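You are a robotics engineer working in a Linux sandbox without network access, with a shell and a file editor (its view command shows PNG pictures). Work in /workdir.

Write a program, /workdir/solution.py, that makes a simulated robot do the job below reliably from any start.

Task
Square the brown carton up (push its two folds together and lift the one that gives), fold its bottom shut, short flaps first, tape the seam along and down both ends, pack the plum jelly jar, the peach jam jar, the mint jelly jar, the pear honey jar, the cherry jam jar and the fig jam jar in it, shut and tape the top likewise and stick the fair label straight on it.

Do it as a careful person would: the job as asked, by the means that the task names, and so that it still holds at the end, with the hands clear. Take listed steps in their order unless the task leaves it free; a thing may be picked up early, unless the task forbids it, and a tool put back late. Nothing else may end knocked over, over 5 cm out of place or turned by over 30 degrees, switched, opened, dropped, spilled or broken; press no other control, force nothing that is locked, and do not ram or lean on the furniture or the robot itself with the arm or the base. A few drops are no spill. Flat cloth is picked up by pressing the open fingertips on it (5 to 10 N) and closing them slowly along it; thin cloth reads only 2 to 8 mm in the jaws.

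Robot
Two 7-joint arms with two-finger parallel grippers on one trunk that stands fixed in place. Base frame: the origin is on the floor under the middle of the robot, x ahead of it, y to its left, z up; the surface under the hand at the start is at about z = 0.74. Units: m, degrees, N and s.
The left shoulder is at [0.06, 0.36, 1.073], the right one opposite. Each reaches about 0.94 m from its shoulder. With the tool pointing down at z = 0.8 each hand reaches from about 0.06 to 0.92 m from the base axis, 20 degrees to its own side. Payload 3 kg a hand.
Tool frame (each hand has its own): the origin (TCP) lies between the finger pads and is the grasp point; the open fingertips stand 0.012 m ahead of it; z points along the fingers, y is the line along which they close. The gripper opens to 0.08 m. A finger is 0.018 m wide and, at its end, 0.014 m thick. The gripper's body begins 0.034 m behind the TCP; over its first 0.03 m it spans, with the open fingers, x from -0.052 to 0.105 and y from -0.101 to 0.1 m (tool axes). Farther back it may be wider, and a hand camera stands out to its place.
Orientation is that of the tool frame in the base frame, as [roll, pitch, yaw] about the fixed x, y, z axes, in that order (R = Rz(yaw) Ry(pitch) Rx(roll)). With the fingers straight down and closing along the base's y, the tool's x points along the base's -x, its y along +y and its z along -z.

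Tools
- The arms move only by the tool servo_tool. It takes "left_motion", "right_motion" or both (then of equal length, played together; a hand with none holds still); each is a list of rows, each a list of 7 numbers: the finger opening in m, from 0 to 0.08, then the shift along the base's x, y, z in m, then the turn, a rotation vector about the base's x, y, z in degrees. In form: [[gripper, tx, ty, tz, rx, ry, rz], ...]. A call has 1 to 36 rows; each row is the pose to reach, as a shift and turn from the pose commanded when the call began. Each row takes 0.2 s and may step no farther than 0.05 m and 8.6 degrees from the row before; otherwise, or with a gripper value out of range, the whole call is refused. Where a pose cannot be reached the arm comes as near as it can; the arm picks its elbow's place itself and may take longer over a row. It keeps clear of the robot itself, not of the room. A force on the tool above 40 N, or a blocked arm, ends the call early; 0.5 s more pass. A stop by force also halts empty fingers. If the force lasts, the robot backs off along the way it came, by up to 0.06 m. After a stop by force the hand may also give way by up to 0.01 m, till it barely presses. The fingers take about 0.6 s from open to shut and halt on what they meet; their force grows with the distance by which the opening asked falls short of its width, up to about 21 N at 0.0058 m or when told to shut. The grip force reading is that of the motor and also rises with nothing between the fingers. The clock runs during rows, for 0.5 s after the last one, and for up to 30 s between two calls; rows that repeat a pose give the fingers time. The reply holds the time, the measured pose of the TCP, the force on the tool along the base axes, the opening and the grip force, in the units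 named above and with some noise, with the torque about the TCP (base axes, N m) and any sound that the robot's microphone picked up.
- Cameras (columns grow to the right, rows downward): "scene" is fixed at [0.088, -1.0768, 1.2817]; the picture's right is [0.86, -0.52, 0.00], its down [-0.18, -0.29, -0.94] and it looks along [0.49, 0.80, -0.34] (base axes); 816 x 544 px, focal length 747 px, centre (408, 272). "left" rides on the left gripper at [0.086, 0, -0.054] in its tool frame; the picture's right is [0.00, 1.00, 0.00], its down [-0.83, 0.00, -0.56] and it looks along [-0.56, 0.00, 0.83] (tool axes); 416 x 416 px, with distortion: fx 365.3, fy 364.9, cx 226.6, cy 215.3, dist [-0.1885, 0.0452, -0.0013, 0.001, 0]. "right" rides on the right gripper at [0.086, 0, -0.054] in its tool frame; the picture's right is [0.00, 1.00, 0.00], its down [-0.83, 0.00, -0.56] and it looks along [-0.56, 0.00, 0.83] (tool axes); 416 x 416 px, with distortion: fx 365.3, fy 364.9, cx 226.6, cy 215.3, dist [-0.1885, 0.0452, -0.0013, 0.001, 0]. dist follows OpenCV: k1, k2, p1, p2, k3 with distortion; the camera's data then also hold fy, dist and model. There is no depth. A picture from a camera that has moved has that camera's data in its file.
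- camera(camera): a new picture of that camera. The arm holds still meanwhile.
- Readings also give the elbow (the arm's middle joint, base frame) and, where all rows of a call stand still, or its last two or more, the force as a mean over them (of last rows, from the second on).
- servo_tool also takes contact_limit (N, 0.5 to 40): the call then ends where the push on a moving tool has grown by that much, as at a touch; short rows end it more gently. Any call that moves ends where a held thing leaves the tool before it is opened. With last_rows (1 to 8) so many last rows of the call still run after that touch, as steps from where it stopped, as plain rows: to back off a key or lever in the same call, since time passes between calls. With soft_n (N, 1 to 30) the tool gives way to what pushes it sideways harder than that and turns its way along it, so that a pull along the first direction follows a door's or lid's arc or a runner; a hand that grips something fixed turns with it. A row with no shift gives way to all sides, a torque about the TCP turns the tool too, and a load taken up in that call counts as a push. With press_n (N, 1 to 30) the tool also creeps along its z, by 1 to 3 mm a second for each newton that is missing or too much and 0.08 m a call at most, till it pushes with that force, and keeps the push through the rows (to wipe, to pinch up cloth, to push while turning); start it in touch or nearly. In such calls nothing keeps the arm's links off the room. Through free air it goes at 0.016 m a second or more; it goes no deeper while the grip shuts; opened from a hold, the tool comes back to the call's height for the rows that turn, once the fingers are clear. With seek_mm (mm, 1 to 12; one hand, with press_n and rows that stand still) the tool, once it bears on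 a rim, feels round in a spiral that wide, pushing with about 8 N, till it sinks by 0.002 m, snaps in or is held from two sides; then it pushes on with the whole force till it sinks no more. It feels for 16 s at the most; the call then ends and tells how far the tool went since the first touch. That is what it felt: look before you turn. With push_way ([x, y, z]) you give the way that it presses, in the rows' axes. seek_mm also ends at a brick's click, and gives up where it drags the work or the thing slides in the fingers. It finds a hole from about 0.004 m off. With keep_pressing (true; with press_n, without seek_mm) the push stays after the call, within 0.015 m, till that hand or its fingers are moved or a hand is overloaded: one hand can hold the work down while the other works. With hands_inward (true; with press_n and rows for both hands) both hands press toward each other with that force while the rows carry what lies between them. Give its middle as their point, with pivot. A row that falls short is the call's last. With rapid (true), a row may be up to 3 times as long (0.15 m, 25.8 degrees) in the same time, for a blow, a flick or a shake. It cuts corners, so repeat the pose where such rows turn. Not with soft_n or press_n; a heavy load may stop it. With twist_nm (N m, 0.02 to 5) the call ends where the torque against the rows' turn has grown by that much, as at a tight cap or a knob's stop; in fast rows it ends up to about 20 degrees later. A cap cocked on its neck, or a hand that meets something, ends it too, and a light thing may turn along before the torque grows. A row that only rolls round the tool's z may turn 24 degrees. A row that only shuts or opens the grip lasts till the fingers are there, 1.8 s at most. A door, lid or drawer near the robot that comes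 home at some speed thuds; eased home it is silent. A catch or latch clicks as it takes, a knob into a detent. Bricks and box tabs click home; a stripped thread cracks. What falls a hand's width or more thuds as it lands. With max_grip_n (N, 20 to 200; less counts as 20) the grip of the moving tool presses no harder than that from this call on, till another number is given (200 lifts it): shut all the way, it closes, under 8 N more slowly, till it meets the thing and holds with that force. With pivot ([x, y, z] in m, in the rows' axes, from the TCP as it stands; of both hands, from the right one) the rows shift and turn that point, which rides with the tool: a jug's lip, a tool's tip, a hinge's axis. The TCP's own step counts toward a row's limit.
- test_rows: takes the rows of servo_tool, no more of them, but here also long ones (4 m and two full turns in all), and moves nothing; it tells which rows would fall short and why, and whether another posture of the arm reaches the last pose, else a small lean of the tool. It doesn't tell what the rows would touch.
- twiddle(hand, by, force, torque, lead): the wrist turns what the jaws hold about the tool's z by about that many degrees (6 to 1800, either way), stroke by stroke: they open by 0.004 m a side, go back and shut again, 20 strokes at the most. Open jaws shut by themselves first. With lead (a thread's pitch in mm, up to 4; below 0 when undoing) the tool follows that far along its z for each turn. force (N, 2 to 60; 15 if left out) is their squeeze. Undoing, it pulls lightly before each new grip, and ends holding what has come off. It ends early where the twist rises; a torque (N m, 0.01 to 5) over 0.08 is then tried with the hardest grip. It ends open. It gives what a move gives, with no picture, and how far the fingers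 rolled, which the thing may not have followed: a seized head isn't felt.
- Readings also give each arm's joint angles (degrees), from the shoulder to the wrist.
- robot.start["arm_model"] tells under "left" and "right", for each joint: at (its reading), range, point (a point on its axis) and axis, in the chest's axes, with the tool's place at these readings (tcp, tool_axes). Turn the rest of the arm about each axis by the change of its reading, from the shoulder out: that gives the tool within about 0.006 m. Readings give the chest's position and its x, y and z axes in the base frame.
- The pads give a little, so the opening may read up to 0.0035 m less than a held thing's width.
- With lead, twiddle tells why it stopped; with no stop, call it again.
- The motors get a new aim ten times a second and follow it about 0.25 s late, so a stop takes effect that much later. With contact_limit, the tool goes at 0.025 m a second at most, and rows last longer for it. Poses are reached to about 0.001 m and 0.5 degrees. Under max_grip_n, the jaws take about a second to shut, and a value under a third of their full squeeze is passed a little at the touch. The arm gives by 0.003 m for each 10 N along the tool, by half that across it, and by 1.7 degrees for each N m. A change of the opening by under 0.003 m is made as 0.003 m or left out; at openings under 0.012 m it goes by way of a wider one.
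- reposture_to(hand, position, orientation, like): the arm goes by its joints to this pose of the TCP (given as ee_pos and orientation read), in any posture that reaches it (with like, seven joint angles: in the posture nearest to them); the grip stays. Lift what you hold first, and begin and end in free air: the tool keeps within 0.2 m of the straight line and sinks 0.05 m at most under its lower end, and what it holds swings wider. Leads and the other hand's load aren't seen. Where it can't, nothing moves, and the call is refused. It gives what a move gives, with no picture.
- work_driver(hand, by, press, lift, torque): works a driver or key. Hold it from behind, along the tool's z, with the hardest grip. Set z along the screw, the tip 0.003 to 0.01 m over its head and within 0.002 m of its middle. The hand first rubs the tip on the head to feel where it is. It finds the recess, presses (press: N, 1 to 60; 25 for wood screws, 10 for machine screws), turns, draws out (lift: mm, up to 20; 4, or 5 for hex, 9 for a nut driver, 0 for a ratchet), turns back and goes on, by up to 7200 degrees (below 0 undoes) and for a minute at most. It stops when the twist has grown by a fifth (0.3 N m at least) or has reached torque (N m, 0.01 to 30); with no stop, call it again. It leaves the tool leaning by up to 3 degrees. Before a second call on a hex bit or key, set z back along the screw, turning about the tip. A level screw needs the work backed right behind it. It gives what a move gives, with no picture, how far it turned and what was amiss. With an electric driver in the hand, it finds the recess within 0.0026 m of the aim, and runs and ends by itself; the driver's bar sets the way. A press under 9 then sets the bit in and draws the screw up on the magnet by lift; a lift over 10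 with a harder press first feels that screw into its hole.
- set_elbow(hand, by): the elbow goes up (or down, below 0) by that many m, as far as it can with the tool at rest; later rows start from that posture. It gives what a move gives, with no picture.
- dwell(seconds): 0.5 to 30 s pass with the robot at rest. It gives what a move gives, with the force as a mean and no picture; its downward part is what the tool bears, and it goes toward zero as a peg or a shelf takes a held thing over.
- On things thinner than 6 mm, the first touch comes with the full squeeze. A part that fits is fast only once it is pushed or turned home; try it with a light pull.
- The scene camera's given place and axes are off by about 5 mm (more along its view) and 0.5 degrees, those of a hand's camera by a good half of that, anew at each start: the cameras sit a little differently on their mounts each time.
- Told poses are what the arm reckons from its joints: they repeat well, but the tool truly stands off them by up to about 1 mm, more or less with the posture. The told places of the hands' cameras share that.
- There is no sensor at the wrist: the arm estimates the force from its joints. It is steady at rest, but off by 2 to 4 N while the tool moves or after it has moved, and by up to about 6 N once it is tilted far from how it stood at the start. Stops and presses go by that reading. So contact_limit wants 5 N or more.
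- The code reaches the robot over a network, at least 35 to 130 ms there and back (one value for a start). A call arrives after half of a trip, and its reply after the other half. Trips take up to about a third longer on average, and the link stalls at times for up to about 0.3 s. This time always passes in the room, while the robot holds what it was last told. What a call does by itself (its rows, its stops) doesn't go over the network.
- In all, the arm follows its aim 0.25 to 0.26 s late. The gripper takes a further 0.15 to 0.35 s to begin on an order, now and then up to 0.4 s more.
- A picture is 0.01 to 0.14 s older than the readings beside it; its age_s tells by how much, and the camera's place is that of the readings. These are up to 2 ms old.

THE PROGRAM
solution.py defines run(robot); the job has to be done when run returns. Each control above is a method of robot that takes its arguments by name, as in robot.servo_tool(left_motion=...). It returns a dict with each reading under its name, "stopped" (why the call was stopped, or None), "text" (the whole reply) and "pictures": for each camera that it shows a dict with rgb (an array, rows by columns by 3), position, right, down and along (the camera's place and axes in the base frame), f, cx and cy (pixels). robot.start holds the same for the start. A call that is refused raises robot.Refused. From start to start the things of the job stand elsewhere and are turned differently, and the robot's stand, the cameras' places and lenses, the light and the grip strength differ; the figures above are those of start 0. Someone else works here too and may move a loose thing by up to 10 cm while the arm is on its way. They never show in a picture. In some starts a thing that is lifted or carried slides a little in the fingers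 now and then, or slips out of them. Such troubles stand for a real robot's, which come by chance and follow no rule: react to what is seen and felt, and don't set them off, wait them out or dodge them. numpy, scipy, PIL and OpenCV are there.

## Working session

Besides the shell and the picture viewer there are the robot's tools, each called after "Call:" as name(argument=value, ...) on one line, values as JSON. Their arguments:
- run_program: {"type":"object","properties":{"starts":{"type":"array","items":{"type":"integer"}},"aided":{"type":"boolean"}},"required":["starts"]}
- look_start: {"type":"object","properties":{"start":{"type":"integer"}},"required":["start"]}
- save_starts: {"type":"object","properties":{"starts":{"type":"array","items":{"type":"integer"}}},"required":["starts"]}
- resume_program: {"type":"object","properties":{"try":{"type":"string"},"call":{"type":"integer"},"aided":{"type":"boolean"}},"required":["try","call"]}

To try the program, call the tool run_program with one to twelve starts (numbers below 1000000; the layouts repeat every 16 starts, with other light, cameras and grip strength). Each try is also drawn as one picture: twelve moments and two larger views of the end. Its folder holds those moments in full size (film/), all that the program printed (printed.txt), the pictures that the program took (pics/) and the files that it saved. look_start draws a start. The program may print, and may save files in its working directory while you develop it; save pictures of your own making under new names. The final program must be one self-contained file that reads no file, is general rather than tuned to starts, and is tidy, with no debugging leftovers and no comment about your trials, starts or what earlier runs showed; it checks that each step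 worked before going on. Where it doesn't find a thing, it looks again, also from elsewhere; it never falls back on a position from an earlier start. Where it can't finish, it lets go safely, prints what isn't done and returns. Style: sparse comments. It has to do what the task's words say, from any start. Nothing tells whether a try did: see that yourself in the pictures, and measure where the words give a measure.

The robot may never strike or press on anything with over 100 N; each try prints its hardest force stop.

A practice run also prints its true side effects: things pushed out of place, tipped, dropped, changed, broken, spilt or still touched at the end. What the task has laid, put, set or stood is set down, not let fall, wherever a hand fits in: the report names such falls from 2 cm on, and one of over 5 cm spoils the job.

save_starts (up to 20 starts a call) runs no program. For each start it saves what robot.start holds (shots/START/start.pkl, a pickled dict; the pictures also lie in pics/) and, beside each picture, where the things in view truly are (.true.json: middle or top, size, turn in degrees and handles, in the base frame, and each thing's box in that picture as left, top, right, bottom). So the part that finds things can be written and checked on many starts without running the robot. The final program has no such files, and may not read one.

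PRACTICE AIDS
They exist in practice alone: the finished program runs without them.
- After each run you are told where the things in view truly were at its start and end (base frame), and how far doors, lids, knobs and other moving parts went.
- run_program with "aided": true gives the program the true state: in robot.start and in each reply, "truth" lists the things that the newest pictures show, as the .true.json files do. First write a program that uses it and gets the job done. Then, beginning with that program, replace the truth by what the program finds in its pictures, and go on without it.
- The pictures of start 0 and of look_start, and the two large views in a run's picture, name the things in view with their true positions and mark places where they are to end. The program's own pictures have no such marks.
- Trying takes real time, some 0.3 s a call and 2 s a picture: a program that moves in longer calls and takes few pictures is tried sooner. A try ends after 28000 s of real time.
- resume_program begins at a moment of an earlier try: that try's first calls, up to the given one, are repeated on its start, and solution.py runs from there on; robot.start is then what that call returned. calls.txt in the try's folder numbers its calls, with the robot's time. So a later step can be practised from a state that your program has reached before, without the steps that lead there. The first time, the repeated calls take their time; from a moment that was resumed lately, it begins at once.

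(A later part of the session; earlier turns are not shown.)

View /workdir/v/a.png

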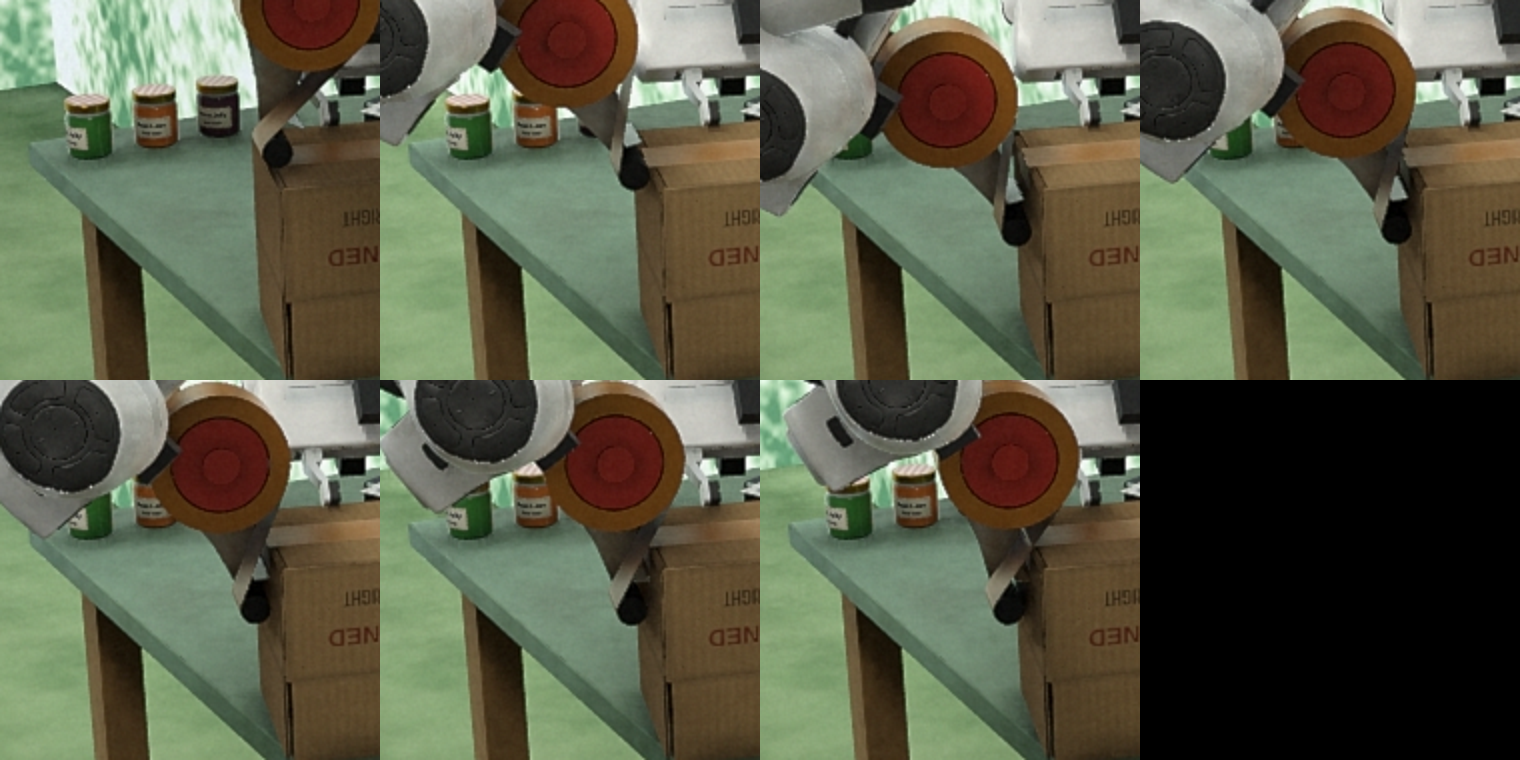

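```bash
cd /workdir; ls; ls dev; ls runs | tail -20
```

```text
__pycache__
dev
pics
runs
shots
solution.py
start0
v
base.py
cam.py
e1.py
feas.py
gunh.py
kin.py
last.sh
mk.sh
mock.py
mont.py
steps.py
014_start7
014_start8
014_start9
015_start0
016_start0
017_start0
018_start0
019_start0
020_start0
021_start0
022_start0
023_start0
024_start0
025_start0
026_start0
027_start0
028_start0
029_start0
030_start0
031_start0
```

```bash
cd /workdir; cat dev/base.py; cat dev/gunh.py; cat dev/steps.py; cat dev/e1.py; cat dev/mk.sh
```

```text
import math
import time
import numpy as np
import cv2
from scipy.spatial.transform import Rotation as Rot, Slerp

_print = print
def print(*a):
    with open("log.txt", "a") as f:
        _print(*a, file=f)
np.set_printoptions(precision=4, suppress=True, linewidth=200)
X, Y, Z = np.eye(3)
HANDS = ("left", "right")


def vec(*a):
    return np.array(a, float)


def unit(v):
    v = np.asarray(v, float)
    return v / np.linalg.norm(v)


def turn(axis, deg):
    return Rot.from_rotvec(unit(axis) * math.radians(deg)).as_matrix()


def tool(z, x):
    """Tool axes with the fingers along z and the camera on the side of x."""
    z = unit(z)
    x = unit(np.asarray(x, float) - z * (z @ np.asarray(x, float)))
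    return np.column_stack([x, np.cross(z, x), z])


DOWN = tool(-Z, -X)


def angle_between(A, B):
    return math.degrees(Rot.from_matrix(A @ B.T).magnitude())


class Bot:
    def __init__(self, robot):
        self.r = robot
        self.last = robot.start
        self.cmd = {h: self.pose(h) for h in HANDS}
        self.grip = {h: min(0.08, max(0.0, robot.start[h + "_opening"])) for h in HANDS}

    def pose(self, h):
        return (np.array(self.last[h + "_ee_pos"], float),
                Rot.from_euler("xyz", self.last[h + "_orientation"], degrees=True).as_matrix())

    def force(self, h):
        return np.array(self.last[h + "_ft_force"], float)

    def opening(self, h):
        return self.last[h + "_opening"]

    def rows(self, h, path):
        p0, R0 = self.cmd[h]
        return [[float(g), *map(float, p - p0), *map(float, Rot.from_matrix(R @ R0.T).as_rotvec(degrees=True))]
                for p, R, g in path]

    def play(self, paths, **kw):
        n = max(len(p) for p in paths.values())
        paths = {h: list(p) + [p[-1]] * (n - len(p)) for h, p in paths.items()}
        for i in range(0, n, 36):
            part = {h: p[i:i + 36] for h, p in paths.items()}
            self.last = self.r.servo_tool(**{h + "_motion": self.rows(h, p) for h, p in part.items()}, **kw)
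            for h, p in part.items():
                self.cmd[h], self.grip[h] = p[-1][:2], p[-1][2]
            for l in self.last["text"].split("\n"):
                if not l.startswith(("stops so far", "stops so", "time", "left_", "right_", "chest", "left joints", "right joints")):
                    print("   TEXT", l[:200])
            if self.last["stopped"] or "out of reach" in self.last["text"]:
                for h in part:
                    self.cmd[h] = self.pose(h)
                return False
        return True

    def line(self, h, way, step=0.04, deg=7.0):
        p0, R0 = self.cmd[h]
        g0 = self.grip[h]
        out = []
        for w in way:
            p, R, g = (tuple(w) + (None, None))[:3]
            p = p0 if p is None else np.asarray(p, float)
            R = R0 if R is None else R
            g = g0 if g is None else g
            n = max(1, math.ceil(np.linalg.norm(p - p0) / step), math.ceil(angle_between(R, R0) / deg))
            rv = Rot.from_matrix(R @ R0.T).as_rotvec()
            out += [(p0 + (p - p0) * k / n, Rot.from_rotvec(rv * k / n).as_matrix() @ R0, g) for k in range(1, n + 1)]
            p0, R0, g0 = p, R, g
        return out

    def go(self, h, *way, step=0.04, deg=7.0, **kw):
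        return self.play({h: self.line(h, way, step, deg)}, **kw)

    def look(self, cam):
        r = self.r.camera(camera=cam)
        return r["pictures"][cam]


def cam_pose(eye, target, up):
    """Tool pose that puts the hand camera at eye, looking at target, with the picture's top towards up."""
    a = unit(np.asarray(target, float) - eye)
    d = -unit(np.asarray(up, float) - a * (a @ np.asarray(up, float)))
    C = np.column_stack([np.cross(d, a), d, a])
    Ct = np.column_stack([vec(0, 1, 0), vec(-0.8271, 0, -0.5621), vec(-0.5621, 0, 0.8271)])
    R = Rot.from_matrix(C @ Ct.T).as_matrix()
    return np.asarray(eye, float) - R @ vec(0.086, 0, -0.054), R


def show(b, tag, hs=HANDS):
    L = b.last
    for h in hs:
        print(tag, h[0], L[h + "_ee_pos"], L[h + "_orientation"], "F", L[h + "_ft_force"], "op", L[h + "_opening"], L[h + "_finger_force"], "q", [round(q) for q in L[h + "_joint angles"]])


def truth(b, cam="scene", names=None, quiet=False):
    r = b.r.camera(camera=cam)
    T = {t["name"].replace("brown carton ", "").replace("brown ", ""): t for t in r.get("truth", [])}
    if not quiet:
        c = T.get("carton")
        print("    TR", c and (c["centre"], c["yaw"], c["tilt"]), {"".join(w[0] for w in n.split()): t["now"] for n, t in sorted(T.items()) if "now" in t})
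    return T


def both(b, left, right, step=0.04, deg=7.0, **kw):
    return b.play({"left": b.line("left", left, step, deg), "right": b.line("right", right, step, deg)}, **kw)


T0 = time.time()


def sind(a): return math.sin(math.radians(a))
def cosd(a): return math.cos(math.radians(a))


def tr(b):
    T = {t["name"].replace("brown carton ", "").replace("brown ", ""): t for t in b.last.get("truth", [])}
    c = T.get("carton")
    print("    tr %.0f/%.0f" % (b.last["time"], time.time() - T0), c and (c["centre"], c["yaw"], c["tilt"]), " ".join("".join(w[0] for w in n.split()) + ":%.0f" % t["now"] for n, t in sorted(T.items()) if "now" in t))
    return T
ROLLER_G = vec(0.208, -0.034, 0.0)
GRIP_G = vec(0.033, 0.0, -0.004)
def gunR(t, beta):
    gx = -(Z*cosd(beta) + t*sind(beta)); gz = np.cross(Z, t)
    return np.column_stack([gx, np.cross(gz, gx), gz])
def gun(c, t, beta):
    G = gunR(t, beta)
    return (np.asarray(c, float) + G @ (GRIP_G - ROLLER_G), G @ turn(Y, -16) @ DOWN)
def showt(b, tag, h='right'):
    L = b.last
    g = [t for t in L.get('truth', []) if 'gun' in t['name']]
    p, R = b.pose(h); pc, Rc = b.cmd[h]
    print(tag, 'dp', np.round((p-pc)*1000,1), 'dR', np.round(Rot.from_matrix(R@Rc.T).as_rotvec(degrees=True),1), 'F', L[h+'_ft_force'], 'T', L[h+'_ft_torque'], 'op', L[h+'_opening'], L[h+'_finger_force'], g and (np.round(R.T@(vec(*g[0]['centre'])-p),4), g[0]['yaw'], g[0]['tilt']))
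TABLE = 0.74
SIDE = {"left": 1, "right": -1}
TIP = vec(0.009, 0, 0.012)
def at(E, R, g=None, tip=TIP): return (np.asarray(E, float) - R @ tip, R, g)
def lean_out(s, a): return tool(vec(0, -s * sind(a), -cosd(a)), -s * Y)
def things(b):
    T = {}
    for cam in ("left", "right", "scene"):
        for t in b.r.camera(camera=cam).get("truth", []): T[t["name"].replace("brown carton ", "").replace("brown ", "")] = t
    return T
def trs(b, cam='scene'):
    r = b.r.camera(camera=cam)
    T = {t["name"].replace("brown carton ", "").replace("brown ", ""): t for t in r.get("truth", [])}
    c = T.get("carton"); i = T.get("inside")
    print("    TR", c and (c["centre"], c["yaw"], c["tilt"]), i and (i['top'], i['yaw']), " ".join("".join(w[0] for w in n.split()) + ":%.1f" % t["now"] for n, t in sorted(T.items()) if "now" in t))
    return T
def park(b):
    J = [vec(*t["centre"]) for t in b.r.start["truth"] if "jar" in t["name"]]
    todo = {h: sorted([j for j in J if (j[1] > -0.1) == (h == "left")], key=lambda j: j[0]) for h in HANDS}
    spots = {"left": [(0.76, 0.52), (0.68, 0.52), (0.60, 0.52)], "right": [(0.745, -0.72), (0.67, -0.72), (0.595, -0.72)]}
    for k in range(3):
        P = {}
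        for h in HANDS:
            j = todo[h][k]; rest = todo[h][k + 1:]
            def clear(a):
                d = turn(Z, a) @ Y
                return min([np.linalg.norm((j + s * 0.044 * d - o)[:2]) for s in (1, -1) for o in rest] + [0.05]) - abs(a) * 1e-5
            a = max((0, 30, -30, 60, -60, 90, -90), key=clear)
            far = np.linalg.norm(j[:2] - vec(0.06, 0.36 * SIDE[h]))
            tilt = float(np.clip((far - 0.76) * 220, 0, 28))
            P[h] = (vec(j[0], j[1], 0.794), turn(Z, a) @ turn(Y, -tilt) @ DOWN, vec(*spots[h][k], 0.7945), turn(Y, -tilt) @ DOWN)
        def run(f, **kw): return both(b, f(*P["left"]), f(*P["right"]), **kw)
        run(lambda p, R, q, S: [(p + 0.07 * Z, R, 0.074)], step=0.05, deg=8.5)
        run(lambda p, R, q, S: [(p,)], step=0.025)
        run(lambda p, R, q, S: [(p, R, 0.0)]); show(b, 'jar')
        run(lambda p, R, q, S: [(p + 0.1 * Z,), (q + 0.1 * Z, S), (q + 0.02 * Z,)], step=0.05, deg=8.5); show(b, 'carried')
        run(lambda p, R, q, S: [(q,)], step=0.01)
        run(lambda p, R, q, S: [(q, S, 0.074)])
        run(lambda p, R, q, S: [(q + 0.08 * Z,)])
def drag(b, c, goal):
    yaw = c['yaw'] + 90
    m = np.array(c['centre']) + turn(Z, yaw) @ vec(0, -0.0725, 0); m[2] = 0.785
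    b.go('right', (m + 0.08 * Z, turn(Z, yaw) @ DOWN, 0.08), (m,))
    b.go('right', (m - 0.0235 * Z,), step=0.01)
    b.go('right', (vec(goal[0], goal[1] - 0.0725, 0.7615), DOWN), step=0.015)
    b.go('right', (vec(goal[0], goal[1] - 0.0725, 0.80), DOWN))
def open_folds(b, c):
    RL, RR = lean_out(1, 6), lean_out(-1, 12)
    EL, ER = vec(c[0], c[1] + 0.105, 0.7425), vec(c[0], c[1] - 0.25, 0.746)
    both(b, [at(EL + vec(0, 0.01, 0.1), RL, 0.04)], [at(ER + vec(0, -0.01, 0.1), RR, 0.04)])
    both(b, [at(EL + 0.005 * Y, RL)], [at(ER - 0.005 * Y, RR)], step=0.02)
    both(b, [at(EL - 0.005 * Y, RL)], [at(ER + 0.005 * Y, RR)], step=0.003); show(b, 'in'); tr(b)
    def arc(a): return ER + 0.0075 * Y + 0.145 * vec(0, cosd(1) - cosd(a), sind(a) - sind(1))
    for a, l in ((6, 6), (12, 6), (20, 10), (30, 20), (40, 28), (50, 36), (60, 44)):
        both(b, [at(EL - 0.0075 * Y + 0.00004 * l * Z, lean_out(1, l))], [at(arc(a), RR)], step=0.006, deg=4); show(b, 'a%d' % a); tr(b)
    b.go('right', *[at(arc(a) - 0.0004 * (60 - a) * Y, RR) for a in (50, 40, 30, 20)], step=0.015)
    both(b, [at(EL + vec(0, 0.02, 0.01), lean_out(1, 44)), at(EL + vec(0, 0.04, 0.15), lean_out(1, 20))], [at(arc(20) - 0.03 * Y, RR)])
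def wall_tip(c, a):
    e, m = vec(0, -cosd(a), sind(a)), vec(0, -sind(a), -cosd(a))
    d = -e if a > 78 else vec(0, sind(12), -cosd(12))
    return vec(c[0], c[1] - 0.105, 0.7435) + 0.145 * e + 0.0035 * m + 0.015 * d
def press_flap(b, c):
    R = turn(Y, -58) @ DOWN
    E = vec(c[0] - 0.0455 - 0.074 + 0.007, c[1] - 0.03, 0.7435)
    b.go('left', at(E + vec(-0.06, 0.15, 0.15), turn(Y, -20) @ DOWN, 0.07), at(E + vec(-0.04, 0, 0.03), R), at(E + vec(0, 0, 0.005), R))
    b.go('left', at(E - 0.007 * Z, R), step=0.004); show(b, 'press', ['left'])
def push_over(b, c, a0, a1, hold=0):
    RR = lean_out(-1, 12)
    b.go('right', at(wall_tip(c, a0) - 0.01 * Y, RR))
    for a in list(range(int(a0) + 15, int(a1) - 5, 15)) + [a1]:
        ok = b.go('right', *[at(wall_tip(c, k), RR) for k in (a - 10, a - 5, a)]); show(b, 'o%d' % a); tr(b)
        if not ok: return
    if hold: b.last = b.r.dwell(seconds=hold); show(b, 'held')
    b.go('right', *[at(wall_tip(c, k), RR) for k in np.arange(a1, max(a0 - 5, a1 - 80), -5)]); tr(b)
INNER = vec(-0.009, 0, 0.012)
def squeezer(c, u, s, psi, half, g=0.06, phi=40):
    f = np.cross(u, Z); n = s * u
    d = -Z * cosd(psi) + f * sind(psi)
    R = tool(cosd(phi) * d - sind(phi) * n, cosd(phi) * n + sind(phi) * d)
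    return at(c + n * half, R, g, INNER)
def roll(b, c0, u0, h0, c1, u1, grip, psi0=50, half=0.1085, squeeze=0.004, lift=0.13, watch=True):
    """c0: middle of the box, grip: offset (forward, up) of the contact from it."""
    def pose(s, c, u, k, h):
        f = np.cross(u, Z); o = turn(u, 90 * k) @ (grip[0] * f + grip[1] * Z)
        return squeezer(c + o, u, s, psi0 - 90 * k, h)
    def run(steps, **kw): return both(b, [pose(1, *a) for a in steps], [pose(-1, *a) for a in steps], **kw)
    run([(c0 + 0.08 * Z, u0, 0, half + 0.04), (c0, u0, 0, half + 0.015)]); show(b, 'near')
    run([(c0, u0, 0, half - squeeze)], step=0.006); show(b, 'squeeze')
    if watch: trs(b)
    top = vec(c0[0], c0[1], TABLE + lift)
    end = vec(c1[0], c1[1], TABLE + lift)
    run([(top, u0, 0, half - squeeze)] + [(top + (end - top) * k, unit(u0 + (u1 - u0) * k), k, half - squeeze) for k in np.linspace(0, 1, 16)[1:]], step=0.02); show(b, 'rolled')
    if watch: trs(b)
    run([(c1, u1, 1, half - squeeze)], step=0.008); show(b, 'down')
    run([(c1, u1, 1, half + 0.02)], step=0.008)
    run([(c1 + 0.1 * Z, u1, 0.65, half + 0.06)])
def pinch(hinge, B, N, phi, r=0.055, sy=1, g=None):
    d = B*cosd(phi)+N*sind(phi); m = N*cosd(phi)-B*sind(phi)
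    z=-d; y=sy*m
    return (hinge+r*d, np.column_stack([np.cross(y,z),y,z]), g)
def repost(b, h, p, R, like=None):
    kw = {"like": [float(v) for v in like]} if like is not None else {}
    b.last = b.r.reposture_to(hand=h, position=[float(v) for v in p], orientation=[float(v) for v in Rot.from_matrix(R).as_euler("xyz", degrees=True)], **kw)
    b.cmd[h] = b.pose(h)
def watch(b, h, eye, target, up=Z):
    b.go(h, cam_pose(np.asarray(eye, float), target, up), step=0.05, deg=8.5)
class Box:
    def __init__(s, c, yaw, zh):
        s.c = vec(c[0], c[1], 0); s.l = turn(Z, yaw) @ X; s.n = turn(Z, yaw) @ Y; s.zh = zh; s.yaw = yaw
    def P(s, l, n, z): return s.c + l * s.l + n * s.n + (s.zh + z) * Z
    def flap(s, o, a, r, off=0.0):
        long = abs(o @ s.n) > 0.5
        H = s.P(0, 0, 0 if long else -0.004) + o * (0.0745 if long else 0.107)
        return H + r * (Z * cosd(a) - o * sind(a)) + off * (o * cosd(a) + Z * sind(a))
def lean(o, a, cam=1): return tool(-Z * cosd(a) - o * sind(a), cam * o)
def rest_on(E, R, m, g, half=0.009):
    """Tool pose whose fingertip edge nearest to a face of normal m touches it at E."""
    k = np.clip(-(R[:, 0] @ m) * 6, -1, 1)
    return (E - R @ vec(half * k, 0, 0.012), R, g)
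def allflaps(b):
    T = {}
    for cam in ("scene", "left", "right"):
        for t in b.r.camera(camera=cam).get("truth", []): T[t["name"].replace("brown carton ", "").replace("brown ", "")] = t
    c = T.get("carton")
    print("    ALL", c and (c["centre"], c["yaw"], c["tilt"]), " ".join("".join(w[0] for w in n.split()) + ":%.1f" % t["now"] for n, t in sorted(T.items()) if "now" in t))
    return T
def one_finger(E, R, m, side, g=0.08):
    """One fingertip (on the side 'side' of the hand) touches a face of normal m at E."""
    sy = np.sign(R[:, 1] @ side)
    kx = np.clip(-(R[:, 0] @ m) * 6, -1, 1); ky = np.clip(-(R[:, 1] @ m) * 6, -1, 1)
    return (E - R @ vec(0.009 * kx, sy * (g / 2 + 0.007) + 0.007 * ky, 0.012), R, g)
def up(P, h): return (P[0] + h * Z,) + tuple(P[1:])
def short_pose(B, h, a, r, gap=0.0, la=14):
    s = SIDE[h]; o = -s * B.l; m = o * cosd(a) + Z * sind(a)
    return one_finger(B.flap(o, a, r, 0.00175 + gap), lean(s * B.n, la), m, -o)
def long_pose(B, h, a, gap=0.0, r=0.056, g=0.05):
    s = SIDE[h]; o = s * B.n; m = o * cosd(a) + Z * sind(a)
    la = float(np.interp(a, (-70, -20, 40, 90), (45, 22, 20, 24)))
    R = lean(o, la)
    edge = B.flap(o, a, 0.074, 0.0035) + 0.018 * R[:, 2] + gap * R[:, 0]
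    face = B.flap(o, a, r, 0.00175 + gap)
    k = float(np.clip((a + la + 10) / 10, 0, 1))
    P = rest_on(edge + k * (face - edge), R, m if k else R[:, 0], g)
    return P
def touch(E, R, m, g, side=None):
    """Pose whose fingertips (or the one on 'side') lie against a face of normal m at E."""
    y = 0.0 if side is None else np.sign(R[:, 1] @ side) * (g / 2 + 0.007)
    s = 0.009 * abs(R[:, 0] @ m) + (0.007 if side is not None else g / 2 + 0.014) * abs(R[:, 1] @ m)
    return (E + s * m - R @ vec(0, y, 0.012), R, g)
def short_pose(B, h, a, r, gap=0.0, la=10, tilt=8):
    s = SIDE[h]; o = -s * B.l; m = o * cosd(a) + Z * sind(a)
    return touch(B.flap(o, a, r, 0.00175 + gap), turn(np.cross(Z, o), tilt) @ lean(s * B.n, la), m, 0.08, -o)
def long_pose(B, h, a, gap=0.0, r=0.054, g=0.06, la=24):
    s = SIDE[h]; o = s * B.n; m = o * cosd(a) + Z * sind(a)
    return touch(B.flap(o, a, r, 0.00175 + gap), lean(o, la), m, g)
def box_from(b, zh):
    T = allflaps(b); c = T["carton"]; w = next(T[k]["now"] if k != "back wall" else 180 - T[k]["now"] for k in ("left wall", "right wall", "back wall") if k in T)
    yaw = c["yaw"]
    return Box(vec(*c["centre"]) + 0.0743 * (turn(Z, yaw + w) @ X), yaw + (w - 90) * 0.3, zh)
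def fold_short(b, B, top=130, hold=8):
    def run(f, **kw): return both(b, f('left'), f('right'), **kw)
    def P(h, a, gap=0): return short_pose(B, h, a, float(np.interp(a, (0, 50, 90, 130), (0.052, 0.042, 0.028, 0.026))), gap, tilt=float(np.interp(a, (0, 60), (-4, 8))))
    run(lambda h: [up(P(h, 0, 0.01), 0.04)]); show(b, 'above')
    run(lambda h: [P(h, 0, 0.01)])
    a0 = 0
    for a in (30, 60, 90, 105, 120, 128, 136):
        if a > top: break
        run(lambda h: [P(h, k) for k in np.linspace(a0, a, 4)[1:]], step=0.015); show(b, 'a%d' % a); tr(b); a0 = a
        if max(np.linalg.norm(b.force(h)) for h in HANDS) > 16: break
    b.last = b.r.dwell(seconds=hold); show(b, 'held'); tr(b)
    run(lambda h: [up(P(h, k), z) for k, z in ((a0 - 20, 0), (a0 - 45, 0), (a0 - 50, 0.01), (a0 - 50, 0.11))]); allflaps(b)
def fold_long(b, B):
    def run(f, **kw): return both(b, f('left'), f('right'), **kw)
    run(lambda h: [up(long_pose(B, h, 0, 0.01), 0.06), long_pose(B, h, 0, 0.01)]); show(b, 'long')
    a0 = 0
    for a in (10, 20, 30, 45, 60, 75, 88):
        ok = run(lambda h: [long_pose(B, h, k) for k in np.linspace(a0, a, 4)[1:]], step=0.015); show(b, 'a%d' % a); tr(b); a0 = a
        if not ok or max(np.linalg.norm(b.force(h)) for h in HANDS) > 20: break
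    allflaps(b)

def take_gun(b, g):
    G = turn(Z, g['yaw']); o = vec(*g['centre']) - G @ vec(0.068, 0.015, 0)
    p = o + G @ vec(0.033, 0, 0); p[2] = 0.764
    b.go('right', (p + 0.12 * Z, G @ DOWN, 0.036), (p + 0.03 * Z,), step=0.05, deg=8.5); b.go('right', (p,), step=0.015)
    b.go('right', (None, None, 0.0)); showt(b, 'grip')
    b.go('right', (p + 0.25 * Z,), step=0.03); showt(b, 'lifted')
    return p, G
def roller(B, l, z, beta): return gun(B.P(l, 0, z), -B.l, beta)
def astride(B, l, z, la=20, g=0.05): return touch(B.P(l, 0, z), lean(-B.l, la), Z, g)
def beside(B, l, z, la=38, g=0.07): return touch(B.P(l, 0.056, z), lean(B.n, la), Z, g)
def run(robot):
    b = Bot(robot); b.grip['right']=0
    B = Box((0.662,-0.0785), -16.2, 0.905); TOP=0.0018; END=0.1088; r=0.012
    b.cmd['right']=roller(B,0.05,TOP+r-0.004,-8)
    b.go('left',up(beside(B,0.0,TOP),0.03),beside(B,0.0,TOP+0.004)); b.go('left',beside(B,0.0,TOP-0.006),step=0.004); show(b,'hold',['left'])
    for l,be in ((0.0,-5),(-0.05,0),(-0.09,10),(-0.105,15)):
        b.go('right',roller(B,l,TOP+r-0.003,be),step=0.012,deg=3); showt(b,'top%.3f'%l)
    trs(b)
    for a,be in ((20,22),(45,35),(70,46),(90,54)):
        b.go('right',roller(B,-END-(r-0.003)*sind(a),TOP-0.002+(r-0.002)*cosd(a),be),step=0.005,deg=4); showt(b,'corner%d'%a)
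    trs(b)
    for z in (-0.015,-0.03,-0.045):
        b.go('right',roller(B,-END-r+0.005,z,56),step=0.005); showt(b,'down%.3f'%z)
    show(b,'end'); allflaps(b)
    b.last=robot.dwell(seconds=0.5)
    for be in (48,42,36,30):
        b.go('right',roller(B,-END-r+0.003,-0.045,be),deg=3); showt(b,'tilt%d'%be); trs(b)
    b.last=robot.dwell(seconds=0.5)
cd /workdir; cat dev/base.py dev/gunh.py dev/steps.py dev/e1.py > solution.py; python dev/mock.py 2>&1 | tail -4
```

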